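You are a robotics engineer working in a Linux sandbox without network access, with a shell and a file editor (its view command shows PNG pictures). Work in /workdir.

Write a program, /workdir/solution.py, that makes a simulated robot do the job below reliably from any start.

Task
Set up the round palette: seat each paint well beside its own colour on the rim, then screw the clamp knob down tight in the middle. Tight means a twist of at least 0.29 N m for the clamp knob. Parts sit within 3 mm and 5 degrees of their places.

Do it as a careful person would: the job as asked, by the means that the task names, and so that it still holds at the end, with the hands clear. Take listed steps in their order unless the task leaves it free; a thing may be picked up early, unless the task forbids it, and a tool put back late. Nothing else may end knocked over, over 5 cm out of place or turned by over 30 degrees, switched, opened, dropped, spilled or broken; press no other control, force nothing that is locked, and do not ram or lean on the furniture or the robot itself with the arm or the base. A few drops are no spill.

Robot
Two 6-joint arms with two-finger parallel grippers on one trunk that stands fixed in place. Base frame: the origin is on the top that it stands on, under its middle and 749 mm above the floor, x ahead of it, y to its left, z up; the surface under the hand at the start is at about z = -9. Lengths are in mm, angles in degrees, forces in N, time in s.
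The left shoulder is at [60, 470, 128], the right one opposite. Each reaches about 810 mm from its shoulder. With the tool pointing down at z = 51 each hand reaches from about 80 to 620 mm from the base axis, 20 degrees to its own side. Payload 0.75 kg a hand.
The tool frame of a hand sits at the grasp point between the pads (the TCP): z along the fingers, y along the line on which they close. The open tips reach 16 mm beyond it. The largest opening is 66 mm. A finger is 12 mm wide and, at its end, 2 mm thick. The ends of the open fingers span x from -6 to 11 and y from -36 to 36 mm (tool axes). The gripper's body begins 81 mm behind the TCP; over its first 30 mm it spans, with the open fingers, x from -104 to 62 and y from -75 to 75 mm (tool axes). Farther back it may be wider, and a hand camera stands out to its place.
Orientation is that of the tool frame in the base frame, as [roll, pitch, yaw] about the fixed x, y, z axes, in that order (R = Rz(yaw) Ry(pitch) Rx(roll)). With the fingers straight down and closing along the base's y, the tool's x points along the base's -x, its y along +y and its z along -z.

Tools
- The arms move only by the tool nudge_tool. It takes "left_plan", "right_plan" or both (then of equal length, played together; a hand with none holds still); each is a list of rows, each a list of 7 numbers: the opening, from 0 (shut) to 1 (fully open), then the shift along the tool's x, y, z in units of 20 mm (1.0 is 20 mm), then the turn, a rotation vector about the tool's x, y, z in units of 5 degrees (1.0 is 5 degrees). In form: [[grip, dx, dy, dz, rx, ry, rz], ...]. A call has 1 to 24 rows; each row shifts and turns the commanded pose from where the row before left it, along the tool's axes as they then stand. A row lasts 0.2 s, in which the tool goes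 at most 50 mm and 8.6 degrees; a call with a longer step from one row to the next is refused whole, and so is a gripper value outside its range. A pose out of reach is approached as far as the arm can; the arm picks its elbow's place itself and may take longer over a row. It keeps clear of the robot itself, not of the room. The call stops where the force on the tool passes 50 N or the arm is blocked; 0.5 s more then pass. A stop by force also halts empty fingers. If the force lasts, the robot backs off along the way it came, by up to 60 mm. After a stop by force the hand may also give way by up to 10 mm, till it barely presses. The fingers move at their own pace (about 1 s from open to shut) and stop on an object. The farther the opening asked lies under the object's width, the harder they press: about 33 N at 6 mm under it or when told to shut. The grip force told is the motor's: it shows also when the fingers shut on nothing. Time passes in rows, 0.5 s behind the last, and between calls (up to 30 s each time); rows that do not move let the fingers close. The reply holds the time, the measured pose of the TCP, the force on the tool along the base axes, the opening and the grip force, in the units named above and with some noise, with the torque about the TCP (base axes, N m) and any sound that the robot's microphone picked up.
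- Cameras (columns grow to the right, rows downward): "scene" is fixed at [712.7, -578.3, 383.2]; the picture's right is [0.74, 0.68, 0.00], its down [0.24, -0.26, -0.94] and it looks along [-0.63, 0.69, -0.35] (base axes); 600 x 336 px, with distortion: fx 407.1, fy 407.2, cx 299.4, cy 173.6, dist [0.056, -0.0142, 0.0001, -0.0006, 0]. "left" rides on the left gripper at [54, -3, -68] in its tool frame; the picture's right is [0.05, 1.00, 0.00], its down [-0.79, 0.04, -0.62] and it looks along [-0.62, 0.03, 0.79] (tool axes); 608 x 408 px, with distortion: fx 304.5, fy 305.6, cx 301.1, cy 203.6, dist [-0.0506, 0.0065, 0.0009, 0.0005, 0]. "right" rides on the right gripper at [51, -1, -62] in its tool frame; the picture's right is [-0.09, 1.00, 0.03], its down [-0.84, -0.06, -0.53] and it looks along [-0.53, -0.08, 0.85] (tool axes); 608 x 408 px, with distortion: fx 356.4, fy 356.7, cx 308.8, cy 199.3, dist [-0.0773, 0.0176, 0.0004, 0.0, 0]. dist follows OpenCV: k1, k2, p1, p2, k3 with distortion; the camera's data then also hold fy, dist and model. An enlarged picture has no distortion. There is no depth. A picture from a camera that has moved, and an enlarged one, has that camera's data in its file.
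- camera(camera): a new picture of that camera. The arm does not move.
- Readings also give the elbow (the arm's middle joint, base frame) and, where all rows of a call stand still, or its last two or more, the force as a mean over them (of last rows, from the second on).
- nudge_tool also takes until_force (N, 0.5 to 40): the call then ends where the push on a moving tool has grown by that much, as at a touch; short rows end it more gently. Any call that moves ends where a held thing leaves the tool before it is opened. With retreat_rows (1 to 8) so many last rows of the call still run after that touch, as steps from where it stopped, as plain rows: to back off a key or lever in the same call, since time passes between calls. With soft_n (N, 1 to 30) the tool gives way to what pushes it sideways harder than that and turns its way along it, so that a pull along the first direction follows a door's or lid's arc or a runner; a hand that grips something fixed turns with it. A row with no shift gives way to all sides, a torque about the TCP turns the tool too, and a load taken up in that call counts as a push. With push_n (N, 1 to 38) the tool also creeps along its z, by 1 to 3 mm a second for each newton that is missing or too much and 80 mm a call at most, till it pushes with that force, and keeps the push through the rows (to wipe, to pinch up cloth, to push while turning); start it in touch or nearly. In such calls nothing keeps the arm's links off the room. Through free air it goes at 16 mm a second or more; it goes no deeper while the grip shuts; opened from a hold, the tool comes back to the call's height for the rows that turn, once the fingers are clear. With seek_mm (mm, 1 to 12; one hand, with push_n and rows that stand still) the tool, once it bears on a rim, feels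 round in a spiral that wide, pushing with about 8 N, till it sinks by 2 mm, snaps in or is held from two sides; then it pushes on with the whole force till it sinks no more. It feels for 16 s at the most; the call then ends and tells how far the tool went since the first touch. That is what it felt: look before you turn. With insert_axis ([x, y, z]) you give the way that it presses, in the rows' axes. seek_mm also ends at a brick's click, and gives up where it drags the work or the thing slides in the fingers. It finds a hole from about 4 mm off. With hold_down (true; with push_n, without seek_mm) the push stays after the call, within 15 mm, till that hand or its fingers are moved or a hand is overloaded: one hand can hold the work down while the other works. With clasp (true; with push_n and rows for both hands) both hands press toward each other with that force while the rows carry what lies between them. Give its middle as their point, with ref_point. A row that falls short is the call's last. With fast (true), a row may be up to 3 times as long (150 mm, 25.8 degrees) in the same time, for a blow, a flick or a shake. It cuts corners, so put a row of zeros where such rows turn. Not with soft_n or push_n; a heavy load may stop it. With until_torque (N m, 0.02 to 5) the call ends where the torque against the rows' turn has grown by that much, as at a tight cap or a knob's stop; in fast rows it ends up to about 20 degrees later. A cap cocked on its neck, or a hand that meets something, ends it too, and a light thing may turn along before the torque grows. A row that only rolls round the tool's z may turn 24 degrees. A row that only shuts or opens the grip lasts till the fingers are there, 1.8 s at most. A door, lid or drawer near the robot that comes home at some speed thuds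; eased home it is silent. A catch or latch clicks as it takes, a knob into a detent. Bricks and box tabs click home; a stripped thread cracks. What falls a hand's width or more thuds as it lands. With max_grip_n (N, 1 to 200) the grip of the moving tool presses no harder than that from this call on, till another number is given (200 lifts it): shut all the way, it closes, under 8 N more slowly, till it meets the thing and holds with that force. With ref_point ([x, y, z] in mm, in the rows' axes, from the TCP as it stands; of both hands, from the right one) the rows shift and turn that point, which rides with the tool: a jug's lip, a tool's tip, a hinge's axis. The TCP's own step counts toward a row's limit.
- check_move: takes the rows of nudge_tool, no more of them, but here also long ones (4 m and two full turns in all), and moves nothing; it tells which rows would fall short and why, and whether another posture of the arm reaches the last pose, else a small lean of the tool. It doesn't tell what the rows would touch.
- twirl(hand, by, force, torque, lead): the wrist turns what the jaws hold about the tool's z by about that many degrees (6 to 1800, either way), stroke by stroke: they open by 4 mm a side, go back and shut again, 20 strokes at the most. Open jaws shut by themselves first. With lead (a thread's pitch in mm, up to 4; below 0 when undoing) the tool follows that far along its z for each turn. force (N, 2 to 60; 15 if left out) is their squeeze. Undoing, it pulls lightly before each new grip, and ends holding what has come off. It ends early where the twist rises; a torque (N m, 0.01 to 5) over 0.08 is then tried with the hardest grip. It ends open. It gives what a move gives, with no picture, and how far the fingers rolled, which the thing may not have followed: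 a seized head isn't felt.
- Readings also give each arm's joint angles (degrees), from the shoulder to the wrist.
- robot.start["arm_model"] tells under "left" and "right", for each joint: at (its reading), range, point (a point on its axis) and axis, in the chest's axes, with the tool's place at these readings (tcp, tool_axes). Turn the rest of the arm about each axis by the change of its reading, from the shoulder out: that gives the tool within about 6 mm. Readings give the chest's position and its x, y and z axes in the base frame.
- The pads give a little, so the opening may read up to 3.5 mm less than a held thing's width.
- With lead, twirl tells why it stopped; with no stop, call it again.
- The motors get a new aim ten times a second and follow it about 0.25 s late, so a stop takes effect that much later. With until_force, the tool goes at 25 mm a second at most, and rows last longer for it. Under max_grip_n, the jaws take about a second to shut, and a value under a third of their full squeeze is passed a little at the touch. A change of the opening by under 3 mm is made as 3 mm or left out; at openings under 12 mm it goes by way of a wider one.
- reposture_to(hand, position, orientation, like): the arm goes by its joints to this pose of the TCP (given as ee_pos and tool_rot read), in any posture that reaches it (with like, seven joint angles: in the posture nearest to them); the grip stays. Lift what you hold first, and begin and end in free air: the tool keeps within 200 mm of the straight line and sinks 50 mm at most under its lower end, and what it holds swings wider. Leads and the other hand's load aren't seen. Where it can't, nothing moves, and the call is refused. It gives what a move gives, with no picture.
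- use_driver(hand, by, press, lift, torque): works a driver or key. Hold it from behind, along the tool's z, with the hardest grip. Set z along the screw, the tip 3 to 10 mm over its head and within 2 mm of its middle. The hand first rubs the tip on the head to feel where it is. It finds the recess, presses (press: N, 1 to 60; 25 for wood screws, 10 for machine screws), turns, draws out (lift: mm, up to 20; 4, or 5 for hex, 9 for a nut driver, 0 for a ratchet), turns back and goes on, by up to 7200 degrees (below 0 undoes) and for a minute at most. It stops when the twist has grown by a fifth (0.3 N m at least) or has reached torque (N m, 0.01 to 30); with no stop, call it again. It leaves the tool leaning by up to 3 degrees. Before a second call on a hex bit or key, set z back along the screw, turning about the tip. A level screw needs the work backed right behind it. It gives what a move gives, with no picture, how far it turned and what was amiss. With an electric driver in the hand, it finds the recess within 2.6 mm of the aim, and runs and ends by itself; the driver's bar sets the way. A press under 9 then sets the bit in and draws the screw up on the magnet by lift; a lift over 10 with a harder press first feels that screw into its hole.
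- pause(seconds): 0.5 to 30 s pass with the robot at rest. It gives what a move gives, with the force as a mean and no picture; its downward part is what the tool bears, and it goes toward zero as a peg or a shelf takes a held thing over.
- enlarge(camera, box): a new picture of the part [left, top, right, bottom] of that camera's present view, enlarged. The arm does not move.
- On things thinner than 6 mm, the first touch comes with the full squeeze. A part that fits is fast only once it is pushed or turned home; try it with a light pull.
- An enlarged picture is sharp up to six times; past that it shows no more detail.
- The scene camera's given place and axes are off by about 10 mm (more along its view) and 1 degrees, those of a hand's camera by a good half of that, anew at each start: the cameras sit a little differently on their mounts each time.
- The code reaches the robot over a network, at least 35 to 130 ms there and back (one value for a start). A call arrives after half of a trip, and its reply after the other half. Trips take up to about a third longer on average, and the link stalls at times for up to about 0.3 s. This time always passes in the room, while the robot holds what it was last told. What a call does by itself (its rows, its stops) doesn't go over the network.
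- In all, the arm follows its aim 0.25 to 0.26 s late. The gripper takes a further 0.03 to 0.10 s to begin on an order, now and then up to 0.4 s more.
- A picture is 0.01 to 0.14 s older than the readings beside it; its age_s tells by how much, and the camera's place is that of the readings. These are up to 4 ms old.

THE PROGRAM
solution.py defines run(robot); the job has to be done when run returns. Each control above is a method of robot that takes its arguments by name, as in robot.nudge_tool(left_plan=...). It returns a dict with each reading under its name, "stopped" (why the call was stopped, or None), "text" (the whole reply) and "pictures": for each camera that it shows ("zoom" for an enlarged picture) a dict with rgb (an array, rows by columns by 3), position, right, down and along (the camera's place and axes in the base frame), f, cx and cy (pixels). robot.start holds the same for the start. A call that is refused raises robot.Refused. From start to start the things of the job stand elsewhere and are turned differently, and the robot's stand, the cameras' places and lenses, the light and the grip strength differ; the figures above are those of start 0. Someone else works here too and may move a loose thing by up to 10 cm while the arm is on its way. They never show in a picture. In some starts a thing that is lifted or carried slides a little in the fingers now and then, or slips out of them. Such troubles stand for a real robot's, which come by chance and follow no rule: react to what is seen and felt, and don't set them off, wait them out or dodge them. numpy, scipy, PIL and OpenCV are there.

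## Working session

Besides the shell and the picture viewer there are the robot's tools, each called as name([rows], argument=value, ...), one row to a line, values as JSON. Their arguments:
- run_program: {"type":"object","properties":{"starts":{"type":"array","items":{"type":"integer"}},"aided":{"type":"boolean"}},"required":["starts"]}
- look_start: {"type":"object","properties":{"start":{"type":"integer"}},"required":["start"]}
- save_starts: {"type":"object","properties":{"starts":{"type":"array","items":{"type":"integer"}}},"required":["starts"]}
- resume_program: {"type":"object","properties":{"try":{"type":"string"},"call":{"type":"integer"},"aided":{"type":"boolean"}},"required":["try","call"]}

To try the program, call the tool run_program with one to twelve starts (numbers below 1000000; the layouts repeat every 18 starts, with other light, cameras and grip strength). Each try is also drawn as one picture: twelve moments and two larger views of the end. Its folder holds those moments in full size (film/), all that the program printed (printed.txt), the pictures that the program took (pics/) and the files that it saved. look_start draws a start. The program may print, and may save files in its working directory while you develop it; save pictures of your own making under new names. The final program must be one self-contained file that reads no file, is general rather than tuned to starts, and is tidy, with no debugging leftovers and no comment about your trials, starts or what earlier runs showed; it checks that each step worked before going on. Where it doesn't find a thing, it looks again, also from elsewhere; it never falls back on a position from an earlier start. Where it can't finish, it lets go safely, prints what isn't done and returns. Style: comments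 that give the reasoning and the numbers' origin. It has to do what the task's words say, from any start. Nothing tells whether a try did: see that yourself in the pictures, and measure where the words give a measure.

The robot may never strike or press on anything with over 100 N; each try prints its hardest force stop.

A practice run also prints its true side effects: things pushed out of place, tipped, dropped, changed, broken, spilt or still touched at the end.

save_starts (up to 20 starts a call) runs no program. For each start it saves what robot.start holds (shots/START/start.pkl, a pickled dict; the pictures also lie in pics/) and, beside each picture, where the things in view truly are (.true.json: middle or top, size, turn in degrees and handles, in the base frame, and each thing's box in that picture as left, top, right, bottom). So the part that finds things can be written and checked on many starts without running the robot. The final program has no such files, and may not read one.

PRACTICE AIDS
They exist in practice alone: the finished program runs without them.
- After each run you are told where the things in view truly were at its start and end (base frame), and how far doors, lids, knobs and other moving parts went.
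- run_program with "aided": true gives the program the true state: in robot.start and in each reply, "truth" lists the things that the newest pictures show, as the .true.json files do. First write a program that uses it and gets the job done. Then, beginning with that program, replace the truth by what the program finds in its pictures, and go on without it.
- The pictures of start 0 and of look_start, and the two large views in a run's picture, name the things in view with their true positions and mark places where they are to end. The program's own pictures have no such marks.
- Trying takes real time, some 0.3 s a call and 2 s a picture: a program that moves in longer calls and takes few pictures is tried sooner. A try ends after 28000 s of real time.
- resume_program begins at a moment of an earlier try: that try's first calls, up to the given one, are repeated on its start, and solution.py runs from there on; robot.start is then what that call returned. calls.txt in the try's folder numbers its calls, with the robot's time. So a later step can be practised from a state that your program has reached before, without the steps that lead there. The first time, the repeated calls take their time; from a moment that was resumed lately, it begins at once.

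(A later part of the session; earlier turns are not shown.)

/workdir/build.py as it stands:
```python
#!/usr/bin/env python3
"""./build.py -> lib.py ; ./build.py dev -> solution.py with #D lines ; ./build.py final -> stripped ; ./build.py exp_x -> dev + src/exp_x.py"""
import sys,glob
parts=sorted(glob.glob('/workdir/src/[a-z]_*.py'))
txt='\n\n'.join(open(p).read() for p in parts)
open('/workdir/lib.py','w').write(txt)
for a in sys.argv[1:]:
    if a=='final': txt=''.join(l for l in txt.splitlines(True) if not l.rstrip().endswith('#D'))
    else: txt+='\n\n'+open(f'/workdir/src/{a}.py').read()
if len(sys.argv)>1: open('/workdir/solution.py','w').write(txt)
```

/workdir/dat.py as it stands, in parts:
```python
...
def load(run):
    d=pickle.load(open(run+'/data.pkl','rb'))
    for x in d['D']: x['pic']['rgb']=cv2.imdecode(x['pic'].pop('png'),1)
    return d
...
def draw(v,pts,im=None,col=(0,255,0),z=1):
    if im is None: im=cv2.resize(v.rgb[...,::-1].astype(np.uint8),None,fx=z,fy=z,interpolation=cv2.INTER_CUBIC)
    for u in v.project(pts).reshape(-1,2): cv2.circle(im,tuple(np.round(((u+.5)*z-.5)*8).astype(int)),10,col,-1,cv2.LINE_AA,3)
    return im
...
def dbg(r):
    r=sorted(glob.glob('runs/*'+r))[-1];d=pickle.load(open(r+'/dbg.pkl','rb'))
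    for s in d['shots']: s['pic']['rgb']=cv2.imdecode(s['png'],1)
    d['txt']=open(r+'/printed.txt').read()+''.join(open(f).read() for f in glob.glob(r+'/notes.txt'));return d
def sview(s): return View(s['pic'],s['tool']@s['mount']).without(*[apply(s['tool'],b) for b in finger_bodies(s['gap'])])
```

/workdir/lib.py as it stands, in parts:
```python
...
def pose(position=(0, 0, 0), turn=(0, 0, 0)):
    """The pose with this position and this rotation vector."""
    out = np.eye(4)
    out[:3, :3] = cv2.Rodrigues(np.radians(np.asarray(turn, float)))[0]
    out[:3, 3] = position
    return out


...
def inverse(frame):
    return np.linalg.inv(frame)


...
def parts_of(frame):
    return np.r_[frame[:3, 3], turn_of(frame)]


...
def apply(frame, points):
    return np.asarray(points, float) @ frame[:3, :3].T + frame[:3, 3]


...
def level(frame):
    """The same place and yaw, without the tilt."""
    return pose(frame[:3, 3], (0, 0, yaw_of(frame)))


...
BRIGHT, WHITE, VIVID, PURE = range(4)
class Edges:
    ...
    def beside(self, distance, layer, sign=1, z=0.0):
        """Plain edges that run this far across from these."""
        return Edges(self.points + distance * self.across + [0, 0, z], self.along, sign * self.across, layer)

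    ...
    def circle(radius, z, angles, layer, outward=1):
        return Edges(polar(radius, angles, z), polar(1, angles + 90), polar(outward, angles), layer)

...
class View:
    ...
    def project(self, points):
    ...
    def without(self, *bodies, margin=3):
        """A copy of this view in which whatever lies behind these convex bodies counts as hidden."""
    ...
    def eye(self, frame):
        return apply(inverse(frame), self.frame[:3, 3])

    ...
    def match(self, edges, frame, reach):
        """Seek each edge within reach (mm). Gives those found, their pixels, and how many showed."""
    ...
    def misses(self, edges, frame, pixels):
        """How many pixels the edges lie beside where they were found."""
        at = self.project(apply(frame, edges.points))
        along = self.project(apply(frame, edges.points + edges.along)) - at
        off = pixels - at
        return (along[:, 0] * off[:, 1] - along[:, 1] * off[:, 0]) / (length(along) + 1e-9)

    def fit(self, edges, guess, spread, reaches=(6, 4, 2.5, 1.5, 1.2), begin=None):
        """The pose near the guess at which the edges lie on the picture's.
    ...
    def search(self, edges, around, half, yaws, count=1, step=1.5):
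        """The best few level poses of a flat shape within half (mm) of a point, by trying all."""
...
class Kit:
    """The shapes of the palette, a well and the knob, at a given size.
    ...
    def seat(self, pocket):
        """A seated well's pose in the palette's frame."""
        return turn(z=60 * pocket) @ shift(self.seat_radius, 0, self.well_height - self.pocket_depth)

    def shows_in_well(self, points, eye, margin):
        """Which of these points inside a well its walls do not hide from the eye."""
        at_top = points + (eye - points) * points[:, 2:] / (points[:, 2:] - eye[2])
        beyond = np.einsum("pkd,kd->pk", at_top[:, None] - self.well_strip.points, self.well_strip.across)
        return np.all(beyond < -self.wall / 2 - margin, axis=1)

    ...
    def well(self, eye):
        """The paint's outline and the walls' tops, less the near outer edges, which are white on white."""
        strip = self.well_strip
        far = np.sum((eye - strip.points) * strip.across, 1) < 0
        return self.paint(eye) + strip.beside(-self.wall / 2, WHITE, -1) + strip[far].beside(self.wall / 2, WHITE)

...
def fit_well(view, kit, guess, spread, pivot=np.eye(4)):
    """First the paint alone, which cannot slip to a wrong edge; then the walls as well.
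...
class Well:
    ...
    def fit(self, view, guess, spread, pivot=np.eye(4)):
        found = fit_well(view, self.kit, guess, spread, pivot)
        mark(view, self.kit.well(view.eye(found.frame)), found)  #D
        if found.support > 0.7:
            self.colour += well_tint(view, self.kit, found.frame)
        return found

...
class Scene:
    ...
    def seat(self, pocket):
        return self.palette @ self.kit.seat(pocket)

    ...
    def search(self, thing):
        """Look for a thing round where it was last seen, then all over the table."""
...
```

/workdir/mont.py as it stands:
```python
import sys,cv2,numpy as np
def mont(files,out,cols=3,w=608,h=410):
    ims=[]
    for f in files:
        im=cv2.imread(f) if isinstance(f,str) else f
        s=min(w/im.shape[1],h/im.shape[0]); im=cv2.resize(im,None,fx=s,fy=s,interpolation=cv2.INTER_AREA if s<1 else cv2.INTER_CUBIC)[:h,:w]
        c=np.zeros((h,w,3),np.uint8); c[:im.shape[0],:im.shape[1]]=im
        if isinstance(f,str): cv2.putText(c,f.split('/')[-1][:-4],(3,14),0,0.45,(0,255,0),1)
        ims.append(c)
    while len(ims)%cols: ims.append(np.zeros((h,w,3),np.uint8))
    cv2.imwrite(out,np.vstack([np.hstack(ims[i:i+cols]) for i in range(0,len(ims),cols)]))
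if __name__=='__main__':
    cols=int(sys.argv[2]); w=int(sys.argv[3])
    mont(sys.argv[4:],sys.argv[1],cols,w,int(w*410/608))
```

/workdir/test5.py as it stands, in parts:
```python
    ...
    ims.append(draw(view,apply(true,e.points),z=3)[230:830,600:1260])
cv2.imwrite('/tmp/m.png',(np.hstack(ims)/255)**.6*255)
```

run_program(starts=[2,7,9,13])

```text
start 2: the program ran to its end; ended at 630 s after 441 calls; force stops 0; side effects: none; picture: runs/022_start2/film.png
truly, at the start (base frame, mm): round palette middle [274.0, 63.0, 14.0], turned -84.0 degrees; scarlet paint well middle [257.0, 247.0, 7.0], turned 158.0 degrees; gamboge paint well middle [204.0, -105.0, 7.0], turned -102.0 degrees; lemon yellow paint well middle [335.0, 350.0, 7.0], turned 23.0 degrees; phthalo blue paint well middle [457.0, 136.0, 1.0], turned 38.0 degrees; ultramarine paint well middle [286.0, -231.0, 7.0], turned -3.0 degrees; permanent rose paint well middle [323.0, -121.0, 7.0], turned -120.0 degrees; clamp knob middle [87.0, -287.0, 2.0], turned 21.0 degrees; knob tray middle [264.0, -175.0, -2.0], turned -95.0 degrees; well tray middle [321.0, 303.0, -2.0], turned -100.0 degrees
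truly, at the end (base frame, mm): round palette middle [282.0, 49.0, 14.0], turned -136.0 degrees; scarlet paint well middle [291.0, 9.0, 16.0], turned -166.0 degrees; gamboge paint well middle [253.0, 21.0, 16.0], turned 134.0 degrees; lemon yellow paint well middle [242.0, 61.0, 16.0], turned 75.0 degrees; phthalo blue paint well middle [272.0, 88.0, 16.0], turned 14.0 degrees; ultramarine paint well middle [311.0, 78.0, 16.0], turned -46.0 degrees; permanent rose paint well middle [322.0, 39.0, 16.0], turned -105.0 degrees; clamp knob middle [282.0, 49.0, 37.0], turned -29.0 degrees; well tray middle [321.0, 303.0, -2.0], turned -100.0 degrees; knob tray middle [264.0, -175.0, -2.0], turned -95.0 degrees
Done: six wells are seated and the knob is tight.

start 7: the program ran to its end; ended at 727 s after 530 calls; force stops 0; side effects: none; picture: runs/022_start7/film.png
truly, at the start (base frame, mm): round palette middle [174.0, 38.0, 18.0], turned -74.0 degrees; scarlet paint well middle [153.0, -180.0, 11.0], turned 136.0 degrees; gamboge paint well middle [116.0, 207.0, 11.0], turned 32.0 degrees; lemon yellow paint well middle [407.0, -157.0, 5.0], turned 169.0 degrees; phthalo blue paint well middle [426.0, 80.0, 5.0], turned 123.0 degrees; ultramarine paint well middle [208.0, 332.0, 11.0], turned 113.0 degrees; permanent rose paint well middle [222.0, -222.0, 11.0], turned 152.0 degrees; clamp knob middle [132.0, -246.0, 11.0], turned -89.0 degrees; knob tray middle [213.0, -196.0, 0.0], turned -87.0 degrees; well tray middle [176.0, 270.0, 0.0], turned -86.0 degrees
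truly, at the end (base frame, mm): round palette middle [184.0, 13.0, 18.0], turned 144.0 degrees; scarlet paint well middle [141.0, -6.0, 21.0], turned 114.0 degrees; gamboge paint well middle [145.0, 40.0, 21.0], turned 55.0 degrees; lemon yellow paint well middle [189.0, 58.0, 21.0], turned -6.0 degrees; phthalo blue paint well middle [226.0, 32.0, 21.0], turned -65.0 degrees; ultramarine paint well middle [221.0, -15.0, 21.0], turned -126.0 degrees; permanent rose paint well middle [179.0, -34.0, 21.0], turned 174.0 degrees; clamp knob middle [184.0, 13.0, 45.0], turned 65.0 degrees; well tray middle [176.0, 270.0, 0.0], turned -86.0 degrees; knob tray middle [213.0, -196.0, 0.0], turned -87.0 degrees
Done: six wells are seated and the knob is tight.

start 9: the program ran to its end; ended at 607 s after 536 calls; force stops 0; side effects: none; picture: runs/022_start9/film.png
truly, at the start (base frame, mm): round palette middle [176.0, 40.0, 17.0], turned 106.0 degrees; scarlet paint well middle [90.0, 200.0, 10.0], turned 40.0 degrees; gamboge paint well middle [304.0, -137.0, 10.0], turned -31.0 degrees; lemon yellow paint well middle [148.0, 322.0, 10.0], turned -2.0 degrees; phthalo blue paint well middle [16.0, -94.0, 4.0], turned -82.0 degrees; ultramarine paint well middle [224.0, -240.0, 10.0], turned 140.0 degrees; permanent rose paint well middle [196.0, 221.0, 10.0], turned -137.0 degrees; clamp knob middle [219.0, 340.0, 11.0], turned 32.0 degrees; well tray middle [240.0, -196.0, 0.0], turned 91.0 degrees; knob tray middle [139.0, 265.0, 0.0], turned 99.0 degrees
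truly, at the end (base frame, mm): round palette middle [176.0, 40.0, 17.0], turned 106.0 degrees; scarlet paint well middle [135.0, 50.0, 20.0], turned 76.0 degrees; gamboge paint well middle [280.0, -25.0, 4.0], turned 29.0 degrees; lemon yellow paint well middle [206.0, 71.0, 20.0], turned -44.0 degrees; phthalo blue paint well middle [219.0, 30.0, 20.0], turned -103.0 degrees; ultramarine paint well middle [188.0, -1.0, 20.0], turned -163.0 degrees; permanent rose paint well middle [147.0, 9.0, 20.0], turned 136.0 degrees; clamp knob middle [219.0, 340.0, 11.0], turned 32.0 degrees; knob tray middle [139.0, 265.0, 0.0], turned 99.0 degrees; well tray middle [240.0, -196.0, 0.0], turned 91.0 degrees
Setback: the phthalo blue well does not sit flat in its pocket
Setback: the right arm did not get there: stopped in row 9 (right hand): the held thing left the tool; the commanded pose is now the measured one
Setback: the scarlet well does not sit flat in its pocket
Setback: the scarlet well does not go into its pocket
Setback: the scarlet well does not sit flat in its pocket
Setback: the scarlet well does not sit flat in its pocket
Setback: the lemon yellow well does not sit flat in its pocket
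Setback: the ultramarine well does not sit flat in its pocket
Setback: neither hand can bring the gamboge well from [228.0  13.0] to its place
Setback: neither hand can bring the gamboge well from [228.0  13.0] to its place
Setback: neither hand can bring the gamboge well from [228.0  13.0] to its place
Setback: neither hand can bring the gamboge well from [228.0  13.0] to its place
Setback: neither hand can bring the gamboge well from [228.0  13.0] to its place
Setback: neither hand can bring the gamboge well from [228.0  13.0] to its place
Setback: neither hand can bring the gamboge well from [228.0  13.0] to its place
Setback: too many setbacks with the wells
Not done: the gamboge well is not seated; the clamp knob is not tight

start 13: the program ran to its end; ended at 632 s after 452 calls; force stops 0; side effects: none; picture: runs/022_start13/film.png
truly, at the start (base frame, mm): round palette middle [287.0, 23.0, 22.0], turned -99.0 degrees; scarlet paint well middle [264.0, 218.0, 15.0], turned -156.0 degrees; gamboge paint well middle [279.0, 309.0, 15.0], turned 96.0 degrees; lemon yellow paint well middle [549.0, -120.0, 9.0], turned -129.0 degrees; phthalo blue paint well middle [364.0, -251.0, 15.0], turned -46.0 degrees; ultramarine paint well middle [270.0, -209.0, 15.0], turned 21.0 degrees; permanent rose paint well middle [367.0, 213.0, 15.0], turned 44.0 degrees; clamp knob middle [276.0, -396.0, 10.0], turned -82.0 degrees; well tray middle [311.0, 262.0, 5.0], turned -86.0 degrees; knob tray middle [350.0, -200.0, 5.0], turned -84.0 degrees
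truly, at the end (base frame, mm): round palette middle [284.0, 30.0, 22.0], turned -121.0 degrees; scarlet paint well middle [305.0, -10.0, 25.0], turned -151.0 degrees; gamboge paint well middle [261.0, -8.0, 25.0], turned 149.0 degrees; lemon yellow paint well middle [238.0, 31.0, 25.0], turned 89.0 degrees; phthalo blue paint well middle [263.0, 69.0, 25.0], turned 29.0 degrees; ultramarine paint well middle [307.0, 69.0, 25.0], turned -31.0 degrees; permanent rose paint well middle [329.0, 28.0, 25.0], turned -92.0 degrees; clamp knob middle [284.0, 30.0, 48.0], turned 77.0 degrees; well tray middle [311.0, 262.0, 5.0], turned -86.0 degrees; knob tray middle [350.0, -200.0, 5.0], turned -84.0 degrees; sample pan tin middle [260.0, -712.0, 8.0], turned 13.0 degrees
Done: six wells are seated and the knob is tight.
```

```bash
cd /workdir; for s in 2 7 13; do echo S$s; sed -n '/== the clamp/,$p' runs/022_start$s/notes.txt | grep -E " K |stroke| knob \[|TWIST" | cut -c1-100; done
```

```text
S2
[75]   spot the clamp knob [-4.1  2.3 -7.5 -0.1  0.2 -0.0] 1.00 1.00 7
[76]   spot the clamp knob [ 0.2  0.1 -1.9  0.1  0.0  0.0] 1.00 1.00 5
[79]   K 0 7 [-2.6  0.6  4.1] 0.19 [ 3.9  7.8 -1.3]
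[80]   K 0 2 [-1.6  0.6  4.8] 0.64 [ 4.9 13.8 -0.1]
[81]   K 0 -5 [-0.4 -0.7  0.4] 0.58 [ -4.5 -10.8   2.2]
[82]   K 1 7 [ 3.2 -0.7  1.1] 0.46 [-3.4 -6.7 -2.8]
[83]   K 1 2 [-2.1  1.4 10.3] 0.50 [ -4.0 -10.7  -1.7]
[84]   K 1 -5 [-4.6  0.0  0.3] 1.15 [2.5 3.7 6.5]
[85]   K 2 7 [-0.6  1.0  2.0] 0.28 [-1.9  0.6 -3.4]
[86]   K 2 2 [0.0 2.0 3.9] 0.21 [ 1.5  1.6 -4.7]
[87]   K 2 -5 [-0.9 -0.1  0.7] 0.62 [1.1 2.3 3.1]
[88]   K seek [-0.6 -1.3 -2.4] 6.9, 0.0, 68.4, 2.9, 60.8, -8.7]
[88]   stroke 101.44 26.20 0.18 [ -5.4 -12.4  -0.6] None
[89]   knob [ 0.8  0.2 -2.9] 0.94 1.00 -23.03
[89]   stroke -157.59 26.20 0.13 [-5.0 10.1  0.8] None
[90]   knob [ 1.1 -0.0 -4.1] 0.93 0.91 -23.00
[90]   stroke -157.98 25.80 0.14 [ 3.6 -8.1 -5.6] None
[91]   knob [ 1.2  0.1 -5.0] 0.91 0.88 -25.04
[91]   stroke -157.59 26.50 0.13 [  6.4 -10.8  -0.5] None
[92]   knob [ 1.1  0.2 -5.9] 0.91 0.91 -28.07
[92]   stroke -157.46 26.50 0.17 [ 4.9 -9.3 -1.5] None
[93]   knob [ 1.3  0.2 -6.9] 0.89 0.82 -29.49
[93]   stroke -157.95 26.20 0.16 [ 2.9 -6.2 -1.9] None
[94]   knob [ 1.3  0.3 -7.8] 0.93 0.90 -29.67
[94]   stroke -157.42 25.80 0.12 [ 3.6 -4.1 -3.3] None
[95]   knob [ 1.4  0.2 -8.7] 0.91 0.88 -29.09
[95]   stroke 67.94 26.20 -0.35 [ 2.0 -3.1  3.0] stopped in row 12 (left hand): the torque grew by t
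[96]   knob [ 0.8  0.1 -9.2] 0.86 0.86 -29.12
[96]   TWIST 18 [12.0 25.0 26.0 35.0 31.0 39.0 37.0 26.0 26.0 25.0] 26.50 [-1.6  0.8 18.9]
[97]   knob [ 0.7  0.4 -9.1] 0.71 0.85 -29.12
[97]   TWIST 18 [12.0 17.0 13.0 20.0 18.0 -4.0 16.0 17.0 19.0 27.0] 25.80 [-4.9  5.9 13.9]
[98]   knob [ 0.8  0.5 -9.3] 0.80 0.82 -29.13
[98]   TWIST 22 [22.0 23.0 22.0 16.0 14.0 13.0 18.0 14.0 14.0 13.0] 26.20 [-4.5  4.4 17.0]
[99]   knob [ 0.4  0.5 -9.2] 0.78 0.84 -29.13
[99]   TWIST 26 [18.0 32.0 21.0 22.0 26.0 20.0 29.0 19.0 29.0 32.0] 26.50 [-5.4  8.0 19.7]
[100]   knob [ 0.8  0.2 -9.4] 0.80 0.91 -29.13
[100]   TWIST 30 [12.0 26.0 31.0 53.0 61.0 65.0] 26.20 [-5.2  8.1 27.6]
[101]   knob [ 1.4  0.1 -9.0] 0.78 0.96 -30.84
S7
[98]   spot the clamp knob [-4.4 -1.5 -2.0  0.1  0.3  0.0] 0.97 1.00 3
[99]   spot the clamp knob [-0.2  0.5 -2.1  0.0 -0.2  0.0] 0.84 1.00 3
[102]   K 0 7 [0.2 0.3 4.4] 0.53 [ 0.6  3.1 -3.1]
[103]   K 0 2 [-3.5 -0.2  4.5] 0.55 [ 3.4 12.3 -1.1]
[104]   K 0 -5 [-1.6 -0.6 -0.1] 0.67 [2.9 8.0 7.8]
[105]   K 1 7 [ 0.4 -0.6  5.8] 0.10 [ 0.8  1.5 -5.7]
[106]   K 1 2 [-1.1  0.1  5.1] 0.39 [-0.6  3.5  0.8]
[107]   K 1 -5 [ 0.1  0.6 -2.6] 0.38 [-0.2  3.3  6.2]
[107]   stroke 166.37 30.30 0.14 [ 2.5  6.0 -6.1] None
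[108]   knob [-0.5  0.4 -2.7] 0.95 0.98 -12.12
[108]   stroke -158.21 29.70 0.10 [ 2.5 -8.4 -2.7] None
[109]   knob [-0.1  1.1 -4.0] 0.95 0.80 -12.24
[109]   stroke -157.64 29.70 0.09 [  3.5 -12.0  -3.1] None
[110]   knob [ 0.9  0.2 -5.1] 0.97 0.88 -12.43
[110]   stroke -157.02 30.30 0.11 [ 1.4 -9.2 -0.7] None
[111]   knob [ 0.9  0.2 -6.4] 0.96 0.80 -12.33
[111]   stroke -157.27 30.30 0.16 [ 3.2 -4.4 -4.8] None
[112]   knob [ 0.1  1.0 -7.4] 0.97 0.81 -13.30
[112]   stroke -157.97 29.70 0.12 [  2.2 -11.7  -1.3] None
[113]   knob [-0.1  0.8 -8.6] 0.96 0.81 -14.13
[113]   stroke -157.62 29.70 0.12 [  3.4 -11.0  -1.6] None
[114]   knob [-0.3  0.7 -9.6] 0.98 0.80 -14.03
[114]   stroke -157.63 30.00 0.36 [ 0.1 -6.1 -0.5] None
[115]   knob [ -1.0   0.7 -10.4] 0.95 0.81 -14.06
[115]   stroke 147.31 30.30 -0.43 [ 1.9 -2.1  3.1] stopped in row 2 (left hand): the torque grew by 
[116]   knob [  0.8   0.0 -10.3] 0.92 0.85 -14.06
[116]   TWIST 18 [23.0 18.0 36.0 27.0 40.0 36.0 24.0 40.0 38.0 23.0] 30.30 [-1.0  1.7 13.2]
[117]   knob [  0.0  -0.1 -10.6] 0.95 0.81 -14.09
[117]   TWIST 18 [22.0 26.0 25.0 25.0 41.0 34.0 26.0 35.0 44.0 40.0] 29.70 [-2.2  3.1 15.0]
[118]   knob [ -0.0  -0.4 -10.4] 0.91 0.78 -14.12
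[118]   TWIST 22 [37.0 46.0 49.0 47.0 53.0 35.0 34.0 40.0 46.0 44.0] 30.00 [-1.4 -0.2 17.4]
[119]   knob [  0.4  -0.5 -10.4] 0.95 0.82 -14.10
[119]   TWIST 26 [42.0 33.0 35.0 40.0 40.0 42.0 49.0 33.0 35.0 29.0] 30.00 [-1.1  0.5 20.5]
[120]   knob [  0.4  -0.1 -10.5] 0.95 0.79 -11.88
[120]   TWIST 30 [35.0 45.0 42.0 42.0 53.0 46.0 48.0 39.0 45.0 43.0] 30.00 [-2.5  0.1 23.0]
[121]   knob [ -0.4  -0.7 -11.1] 0.96 0.72 -12.33
[121]   TWIST 30 [64.0 41.0 49.0] 30.00 [-2.4  5.7 25.9]
[122]   knob [  0.1  -0.0 -10.1] 0.88 0.89 -12.21
S13
[73]   spot the clamp knob [-1.6  0.2 -3.6  0.2  0.1 -0.0] 1.00 1.00 6
[74]   spot the clamp knob [ 0.2 -0.2 -1.3  0.1 -0.1  0.0] 1.00 1.00 5
[77]   K 0 7 [-0.0  2.1  6.1] 0.28 [ 5.0 10.1 -0.7]
[78]   K 0 2 [-0.4  1.3  1.9] 0.14 [ 6.0 10.7 -0.5]
[79]   K 0 -5 [-1.5  0.8  0.5] 0.72 [ 5.0  7.1 10.0]
[80]   K 1 7 [-0.9 -0.2  4.9] 0.27 [ -6.6 -11.8  -1.5]
[81]   K 1 2 [-0.2 -0.9  1.9] 0.14 [ 5.9 14.4 -0.1]
[82]   K 1 -5 [-0.8 -1.8  0.4] 0.60 [0.7 2.7 6.9]
[83]   K 2 7 [0.9 0.8 4.2] 0.27 [-3.5 -6.4 -2.2]
[84]   K 2 2 [-1.8  1.5  7.7] 0.36 [-5.0 -9.2 -1.4]
[85]   K 2 -5 [-1.4  1.6  0.5] 0.57 [ 3.7  6.6 10.6]
[86]   K seek [ 0.3 -0.8 -2.8] .7, 0.0, 56.9, 4.2, 81.1, -3.7]
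[86]   stroke 163.46 28.20 0.19 [4.0 7.2 0.5] None
[87]   knob [ 0.8 -0.1 -3.5] 0.97 0.87 21.52
[87]   stroke 157.13 29.00 0.12 [6.1 8.8 1.4] None
[88]   knob [ 0.9 -0.1 -4.5] 0.94 0.85 20.65
[88]   stroke 157.48 28.30 0.11 [ 0.3  0.8 -6.3] None
[89]   knob [ 0.9 -0.1 -5.7] 0.92 0.83 20.06
[89]   stroke 157.27 28.30 0.11 [4.7 9.5 0.2] None
[90]   knob [ 0.9 -0.1 -6.8] 0.98 0.84 20.01
[90]   stroke 157.06 28.50 0.13 [ 5.5 11.1  0.9] None
[91]   knob [ 1.0 -0.1 -7.7] 0.96 0.85 19.53
[91]   stroke 157.16 28.60 0.14 [ 7.1 12.5 -0.3] None
[92]   knob [ 1.1 -0.2 -8.6] 0.94 0.83 17.80
[92]   stroke 156.29 28.50 0.29 [2.3 3.9 0.0] None
[93]   knob [ 0.9 -0.2 -9.8] 1.00 0.85 17.38
[93]   stroke -139.29 28.30 -0.30 [-3.4 -5.0 -1.8] stopped in row 3 (right hand): the torque grew by
[94]   knob [  0.9  -0.0 -10.0] 0.96 0.87 15.43
[94]   TWIST 18 [18.0 26.0 31.0 40.0 39.0 41.0 39.0 32.0 33.0 32.0] 28.60 [-2.2 -8.6 14.3]
[95]   knob [ 1.1 -0.1 -9.9] 0.97 0.77 14.27
[95]   TWIST 18 [13.0 20.0 30.0 42.0 36.0 41.0 49.0 42.0 42.0 46.0] 28.50 [-1.0 -4.1 13.8]
[96]   knob [ 0.9 -0.3 -9.9] 0.91 0.76 14.30
[96]   TWIST 22 [24.0 20.0 21.0 14.0  3.0  4.0 14.0  8.0 29.0 31.0] 28.20 [ 3.6  2.6 16.6]
[97]   knob [  1.4  -0.0 -10.1] 0.97 0.79 14.02
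[97]   TWIST 26 [39.0 28.0 30.0 14.0 16.0 19.0  4.0  3.0 20.0 20.0] 28.00 [ 2.8  1.0 22.2]
[98]   knob [  0.8  -0.1 -10.0] 0.94 0.81 14.75
[98]   TWIST 30 [40.0 47.0 40.0 38.0 29.0 23.0 14.0 18.0 -2.0 13.0] 28.20 [ 4.7  4.3 28.7]
[99]   knob [-0.7  1.1 -9.9] 0.94 0.85 14.76
[99]   TWIST 30 [49.0 62.0 73.0] 28.20 [ 1.9 -3.1 24.7]
[100]   knob [ 0.8 -0.4 -9.8] 0.93 0.84 14.77
```

```bash
cd /workdir
grep -E "==|TROUBLE|SITS|anew|freer|DOWN" runs/022_start9/notes.txt | cut -c1-125 | head -36; grep "spot the gamb" runs/022_start9/notes.txt;  grep -E "==|SITS" runs/022_start7/notes.txt | awk '/==/ || $(NF-3)<0.9' | cut -c1-110
```

```text
[17] == the phthalo blue well right 47.53 [  2.1 -22.0   9.4] lean 12.00 pocket 0 spare 254.87 109.20
[22]   freer 0.82 [7.8 8.7 5.4 6.9 4.7 5.9 3.7]
[25]   DOWN 0.87 1.15
[26]   SITS the phthalo blue well [ 0.3 -0.5  0.9  1.5  3.6  0.6] 0.98 0.84 2.58 -143.77
[26] TROUBLE the phthalo blue well does not sit flat in its pocket
[27] == the phthalo blue well right 0.27 [22.9  3.3  9.3] lean 0.00 pocket 0 spare 70.57 66.03
[35]   DOWN 1.63 0.82
[36]   SITS the phthalo blue well [ 0.4  1.0 -0.8  0.3  0.4  0.7] 0.97 1.42 -0.64 -141.98
[36] == the gamboge well right 22.20 [22.9  6.6  9.4] lean 12.00 pocket 2 spare 161.06 33.57
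[39]   freer 0.80 [8.0 9.3 8.0 8.3 4.8 6.5 6.8]
[39] TROUBLE the right arm did not get there: stopped in row 9 (right hand): the held thing left the tool; the commanded pose
[40]   SITS the phthalo blue well [ 0.7 -0.3 -0.6  0.1 -0.7 -0.0] 0.88 0.77 -0.30 -142.20
[40] == the scarlet well left 17.16 [22.9 -6.6  9.4] lean 12.00 pocket 3 spare 362.99 217.32
[44]   freer 0.81 [7.5 9.6 7.4 8.8 7.4 7.9 7.3]
[48]   freer 0.82 [8.5 8.9 8.0 8.2 6.0 7.0 5.6]
[48]   DOWN 4.27 8.82
[51]   freer 0.88 [8.8 8.4 9.3 7.6 9.8 6.7 6.0]
[52]   freer 0.77 [8.9 8.3 6.1 8.6 7.2 8.2 5.3]
[53]   DOWN 0.74 1.20
[54]   SITS the scarlet well [ 0.0  0.4 -0.7  7.9  1.3  0.3] 0.91 0.79 3.04 4.71
[54] TROUBLE the scarlet well does not sit flat in its pocket
[55]   SITS the phthalo blue well [ 0.7 -0.2 -0.5 -0.1 -0.5 -0.1] 0.89 0.80 -0.28 -142.39
[55] == the scarlet well left 17.67 [22.9 -6.6  9.4] lean 12.00 pocket 3 spare 247.83 216.95
[58]   freer 0.78 [7.8 8.3 5.4 8.6 6.4 6.8 5.6]
[59]   freer 0.86 [8.4 7.1 9.0 6.6 7.9 6.1 9.9]
[60]   freer 0.56 [5.4 6.2 7.4 8.6 5.5 8.6 4.5]
[61]   freer 0.79 [7.8 9.0 7.1 8.3 6.9 6.7 8.9]
[63]   DOWN 5.14 9.22
[67]   freer 0.86 [8.7 7.4 9.2 6.0 9.6 6.0 9.2]
[68]   freer 0.69 [6.2 7.9 9.3 8.8 7.7 8.4 5.1]
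[68]   DOWN 2.35 6.38
[69]   freer 0.53 [5.4 7.7 7.1 8.4 5.2 8.4 4.2]
[70]   freer 0.82 [8.2 7.1 8.5 6.7 7.8 6.0 9.9]
[71]   freer 0.55 [5.5 9.3 7.3 9.3 5.7 8.6 4.5]
[72]   freer 0.72 [7.3 7.8 9.2 8.7 6.9 7.7 5.2]
[73]   freer 0.54 [5.6 9.0 7.7 9.4 5.9 8.6 4.6]
[37]   spot the gamboge well [-0.4 -0.5  1.9 -1.3  0.0 -0.2] 0.99 0.84 1
[38]   spot the gamboge well [ 0.1 -0.3  0.5 -1.5 -0.9  0.3] 0.94 0.75 2
[17] == the permanent rose well right 23.35 [24.4 -6.6  8.8] lean 12.00 pocket 1 spare 316.31 32.42
[26] == the phthalo blue well left 17.87 [24.4 -6.6  8.8] lean 12.00 pocket 3 spare 114.67 217.38
[35] == the lemon yellow well right 3.77 [24.4  3.3  8.8] lean 0.00 pocket 4 spare 140.98 131.49
[44] == the gamboge well left 3.13 [24.4  3.3  8.8] lean 0.00 pocket 5 spare 339.75 75.74
[53] == the ultramarine well left 2.48 [24.4  3.3  8.8] lean 0.00 pocket 2 spare 384.68 210.74
[62] == the scarlet well right 1.62 [24.4  3.3  8.8] lean 0.00 pocket 0 spare 305.46 63.50
[72]   SITS the ultramarine well [ 1.5 -0.4  4.7 -1.2 -0.9 -0.0] 0.72 1.55 5.64 -123.74
[72]   SITS the lemon yellow well [ 0.3 -0.5 -0.8  0.5 -0.3  0.3] 0.86 0.77 -0.39 51.62
[72] == the ultramarine well left 3.33 [24.4  3.3  8.8] lean 0.00 pocket 2 spare 207.87 211.28
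[82]   SITS the ultramarine well [ 1.5 -0.3  5.2 -1.1 -2.1 -0.1] 0.72 1.65 6.41 -123.68
[82]   SITS the lemon yellow well [ 0.5 -0.4 -1.1  0.1 -0.4  0.0] 0.87 0.67 -0.87 51.60
[82] == the ultramarine well left 3.34 [24.4  3.3  8.8] lean 0.00 pocket 2 spare 203.06 211.04
[97]   SITS the lemon yellow well [ 0.5 -0.3 -1.0  0.3 -0.2  0.4] 0.88 0.73 -0.77 51.61
[97] == the clamp knob right 0.54 [ 1.7  1.0 26.5] lean 0.00 pocket None spare 341.97 67.18
```

```bash
cd /workdir && cat > crop.py <<'E'
#!/usr/bin/env python3
"""crop.py run:idx[:m] ... ; crops around centre, :m draws the last mark"""
import sys,pickle,cv2,numpy as np,glob,functools
@functools.cache
def D(r): return pickle.load(open(sorted(glob.glob('runs/*'+r))[-1]+'/dbg.pkl','rb'))
L=[]
for a in sys.argv[1:]:
    r,i,*m=a.split(':');i=int(i);d=D(r);im=cv2.imdecode(d['shots'][i]['png'],1)[...,::-1].copy()
    for P in [P for k,P in d['marks'] if k==i][-1:] if m else []:
        for u in P: cv2.circle(im,tuple(np.round(u*8).astype(int)),5,(0,255,0),-1,cv2.LINE_AA,3)
    im=im[:330,84:524].copy();cv2.putText(im,a[4:],(3,322),0,.6,(0,255,255),1);L.append(im)
c=min(4,len(L)) if len(L)!=6 else 3
while len(L)%c: L.append(L[0]*0)
cv2.imwrite('/tmp/m.png',np.vstack([np.hstack(L[k:k+c]) for k in range(0,len(L),c)]))
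E
chmod +x crop.py; ./crop.py 022_start9:{26,39,40,44,54,60} 022_start7:72 022_start9:27; head -3 runs/022_start9/notes.txt; grep -E "^\[(4[1-9]|5[0-4])\]" runs/022_start9/notes.txt | grep -E "held| at|spot" | cut -c1-100
```

```text
[4] mount left [5.7 4.8 2.1 0.0 0.0 0.4] [10.0 10.0  9.9  9.9  9.2]
[9] mount right [-0.2  4.4 -0.6  0.0 -0.0 -0.3] [10.0 10.0 10.0  9.7  9.5]
[17] calibrated 8 [176.9  40.1  16.4   0.0   0.0 -14.0] 187.05 0.56 [ 0.8 -0.4 -0.1 -0.4 -1.2  2.2] [-0.2 -0.1 -0.1 -0.1  0.3 -1.2]
[41]   spot the scarlet well [-4.0 -1.0  2.9  1.4  0.4 -0.0] 0.99 0.76 1
[42]   spot the scarlet well [-0.7 -0.1 -0.7  3.6  0.3  0.0] 0.89 0.73 2
[42]   at [-0.1  0.7 -0.2  0.2  0.1  0.1] [ 1.0 -0.6  2.5]
[43]   held [ 0.2 -0.7  0.6 -0.0  0.0  0.1] 0.89 0.48 2.60 [-0.2  1.0 -6.1]
[44]   held [0.2 0.0 0.2 7.1 0.4 0.1] 0.96 0.49 2.60 [-0.4  2.1  1.4]
[45]   held [-0.0 -0.0 -0.2  0.0  0.0 -0.1] 0.95 0.49 2.60 [-2.8  7.8 -0.7]
[46]   held [-0.0 -0.0  0.1  0.0  0.0  0.0] 0.93 0.49 2.60 [ 0.5 -2.3  2.1]
[47]   held [0.0 0.1 0.0 0.0 0.0 0.1] 0.89 0.49 2.60 [-3.3  5.5  0.5]
[48]   held [0.2 0.3 0.4 6.9 0.2 0.1] 0.89 0.44 2.60 [ 2.0 -7.4  1.6]
[49]   held [ 0.0  0.0  0.1 -0.0  0.0  0.1] 0.89 0.44 2.60 [-1.3  1.9  1.1]
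[50]   held [ 0.0  0.0 -0.1 -0.0  0.0  0.0] 0.89 0.44 2.60 [-0.2 -1.5  2.4]
[51]   held [ -0.2  -0.4  -0.2 -15.7  -0.2   0.2] 0.98 0.49 2.60 [ 0.5 -2.0  1.5]
[52]   held [-0.1  0.1  0.2 -0.5  0.0 -0.4] 0.89 0.50 2.60 [ 2.1 -9.0 -0.8]
[53]   held [ 0.0 -0.1  0.0 -0.0  0.0 -0.1] 0.99 0.49 2.60 [ 2.9 -7.7 -2.0]
```

View /tmp/m.png

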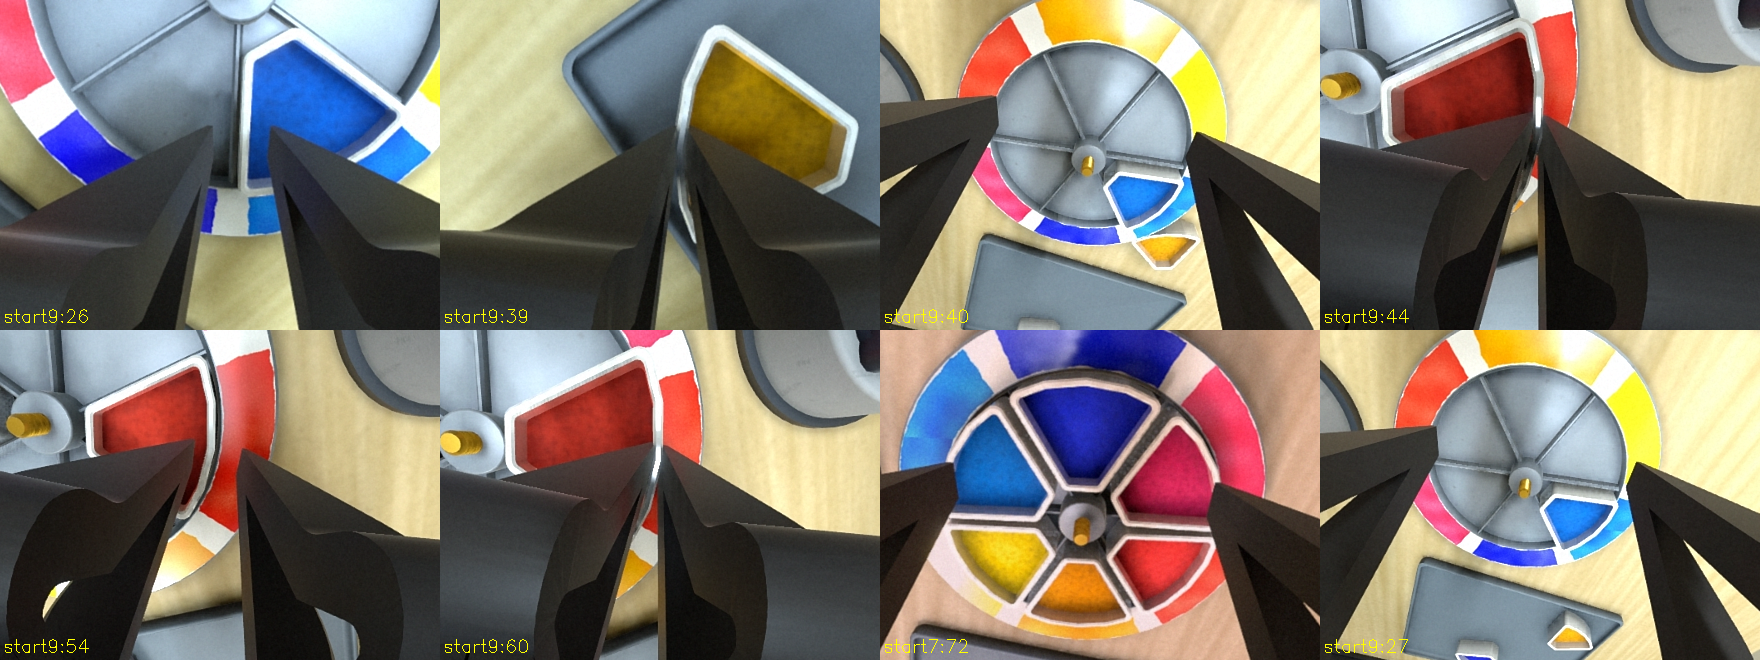

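```bash
cd /workdir && cat > seatdata.py <<'E'
from dat import *
import re
def cases(r,tag='SITS'):
    d=dbg(r);L=d['txt'].splitlines()
    c=[l for l in L if 'calibrated' in l][0];v=np.array(re.findall(r'\[([^\]]*)\]',c)[1].split(),float);kit=Kit(float(c.split(']')[2].split()[0])/190)
    P=pose(v[:3],v[3:]);poc={};last=None
    for l in L:
        m=re.search(r'== the (.*) well .* pocket (\d)',l)
        if m: poc[m[1]]=int(m[2])
        m=re.search(r'  palette \[([^\]]*)\] (\S+)',l)
        if m and float(m[2])>.5: w=np.array(m[1].split(),float);P=level(P)@pose(w[:3],w[3:])
        m=re.search(r'\[(\d+)\] +SITS the (.*) well',l)
        if m:
            view=sview(d['shots'][int(m[1])])
            if last!=m[1]: P=view.without(*[apply(P@kit.seat(k),kit.well_body) for k in poc.values()]).fit(kit.palette,level(P),(4,4,2,.7,.7,2)).frame
            last=m[1]
            yield r,int(m[1]),m[2],view,kit,P@kit.seat(poc[m[2]])
if __name__=='__main__':
    ims=[]
    for r,want in (('022_start9',[(26,'p'),(54,'s')]),('022_start7',[(72,'u')])):
        for _,i,n,view,kit,S in cases(r):
            if (i,n[0]) in want:
                f=fit_well(view,kit,S,(1,1,.01,.01,.01,1));e=kit.well(view.eye(f.frame));print(i,n,parts_of(inverse(S)@f.frame),f.support)
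                im=draw(view,apply(f.frame,e.points[e.layer==PURE]),z=4);draw(view,apply(f.frame,e.points[e.layer==WHITE]),im,(255,0,255),4)
                c=(view.project(S[:3,3])*4).astype(int);ims.append(im[max(c[1]-340,0):,c[0]-330:c[0]+330][:680])
    cv2.imwrite('/tmp/m.png',np.hstack(ims))
E
python3 seatdata.py
```

```text
26 phthalo blue [ 0.22 -0.35 -0.    0.    0.    0.26] 0.848
54 scarlet [-0.01  0.36 -0.   -0.   -0.    0.05] 0.8434782608695652
72 ultramarine [ 0.78  0.65 -0.   -0.   -0.    0.2 ] 0.9745222929936306
```

View /tmp/m.png

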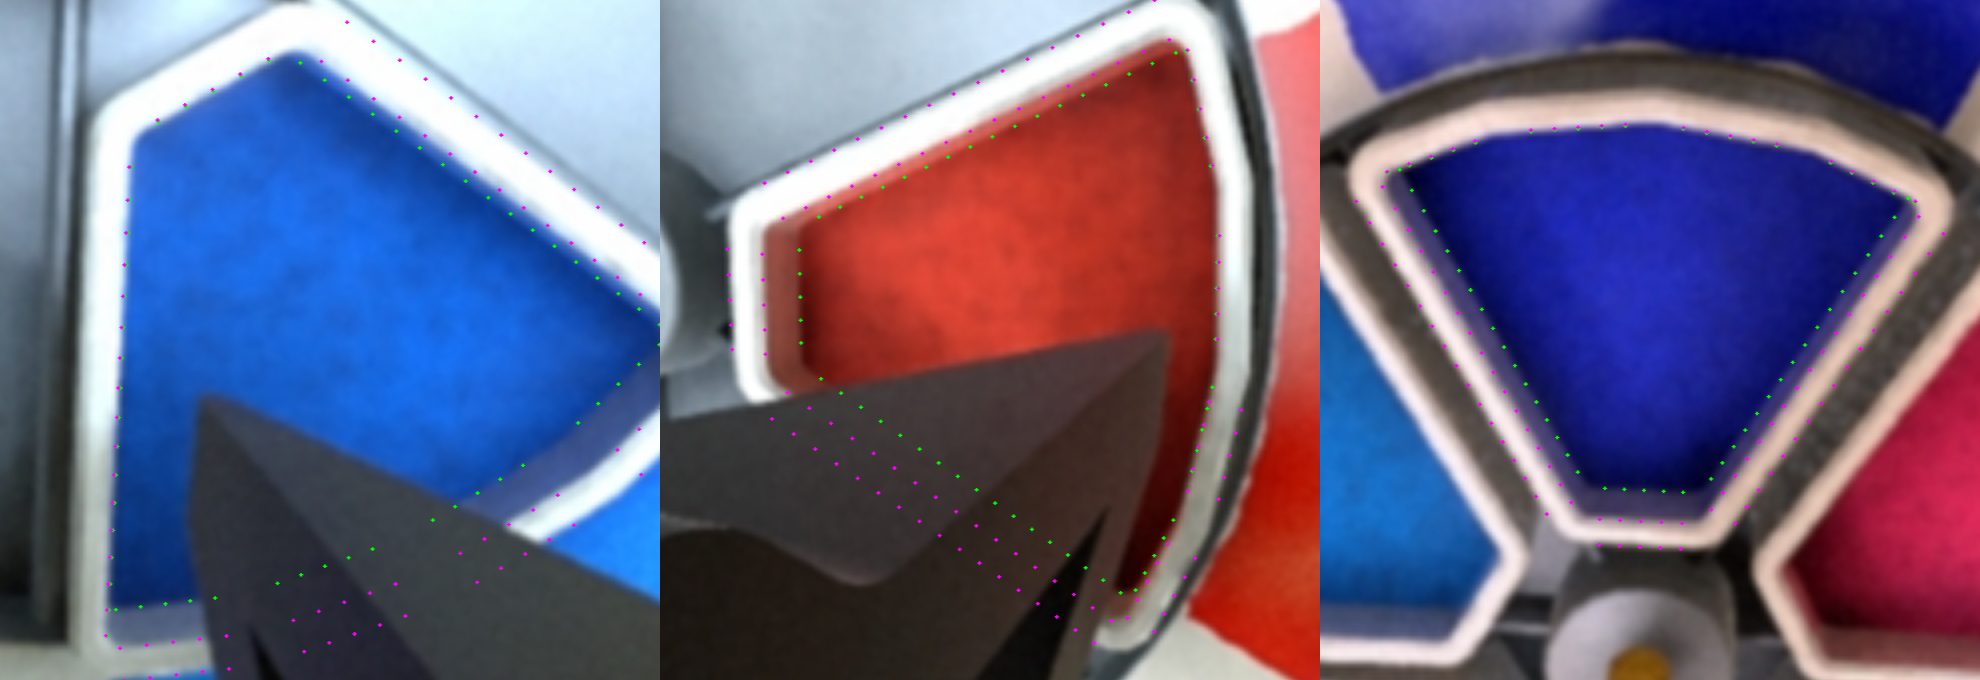

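```bash
cd /workdir && ./build.py && cat > test7.py <<'E'
from seatdata import *
R=collections.defaultdict(list)
for r in ('021_start17','022_start2','022_start7','022_start9','022_start13'):
    Q=collections.defaultdict(list)
    for _,i,n,view,kit,S in list(cases(r))[:16]:
        f=view.fit(kit.well(view.eye(S)),S,(1,1,.01,.01,.01,1),(1.8,1.3,1));F=f.frame;eye=view.eye(F);st=kit.well_strip
        side=np.sum((eye-st.points)*st.across,1)
        for name,e,sel in (('nearpaint',st.beside(-kit.wall/2,PURE),side>2),('line',st.beside(-kit.wall/2,PURE,z=-kit.paint_depth),side<-5),('in_near',st.beside(-kit.wall/2,WHITE,-1),side>2),('in_far',st.beside(-kit.wall/2,WHITE,-1),side<-5),('out_far',st.beside(kit.wall/2,WHITE),side<0),('out_near',st.beside(kit.wall/2,WHITE),side>5)):
            e=e[sel]
            if name=='line': e=e[kit.shows_in_well(e.points,eye,0)]
            if len(e.points)<2: continue
            g,px,sh=view.match(e,F,1.3)
            if not len(px): continue
            m0=view.misses(g,F,px);m1=view.misses(g.beside(1,0),F,px);off=-m0/(m1-m0)*(-1 if name[:2]=='in' else 1)
            sl=np.abs(np.sum((eye-g.points)*g.across,1))/eye[2]
            Q[name]+=list(off);R[name]+=list(zip(off,sl))
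    print(r,{k:'%.2f/%.2f'%(np.median(v),np.median(abs(v-np.median(v)))) for k,v in Q.items()})
for k,v in R.items():
    v=np.array(v);print(k,len(v),[round(np.median(v[(v[:,1]>=a)&(v[:,1]<b),0]),2) for a,b in((0,.15),(.15,.3),(.3,.45),(.45,.6),(.6,2))])
E
python3 test7.py | sed 's/np.float64//g'
```

```text
021_start17 {'nearpaint': '-0.16/0.08', 'line': '0.15/0.17', 'in_near': '0.03/0.06', 'in_far': '-0.04/0.12', 'out_far': '-0.11/0.09', 'out_near': '-0.13/0.08'}
022_start2 {'nearpaint': '-0.15/0.07', 'line': '0.12/0.12', 'in_near': '0.01/0.06', 'in_far': '-0.09/0.15', 'out_far': '-0.03/0.10', 'out_near': '-0.06/0.12'}
022_start7 {'nearpaint': '-0.16/0.06', 'line': '0.05/0.21', 'in_near': '-0.01/0.05', 'in_far': '-0.06/0.12', 'out_far': '-0.10/0.11', 'out_near': '-0.06/0.10'}
022_start9 {'nearpaint': '-0.14/0.08', 'line': '0.26/0.19', 'in_near': '-0.01/0.07', 'in_far': '-0.16/0.14', 'out_far': '-0.02/0.11', 'out_near': '0.08/0.13'}
022_start13 {'nearpaint': '-0.17/0.08', 'line': '0.03/0.13', 'in_near': '-0.03/0.05', 'in_far': '-0.15/0.09', 'out_far': '-0.08/0.10', 'out_near': '-0.07/0.09'}
nearpaint 1672 [(-0.18), (-0.17), (-0.15), (-0.11), (-0.11)]
line 1735 [(0.36), (0.09), (-0.06), (0.07), (0.19)]
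in_near 1677 [(-0.02), (0.02), (0.04), (0.01), (-0.01)]
in_far 1820 [(-0.12), (-0.03), (-0.01), (-0.07), (-0.21)]
out_far 1892 [(-0.1), (-0.05), (-0.13), (-0.09), (0.0)]
out_near 1483 [(-0.05), (-0.08), (-0.17), (0.01), (-0.13)]
```

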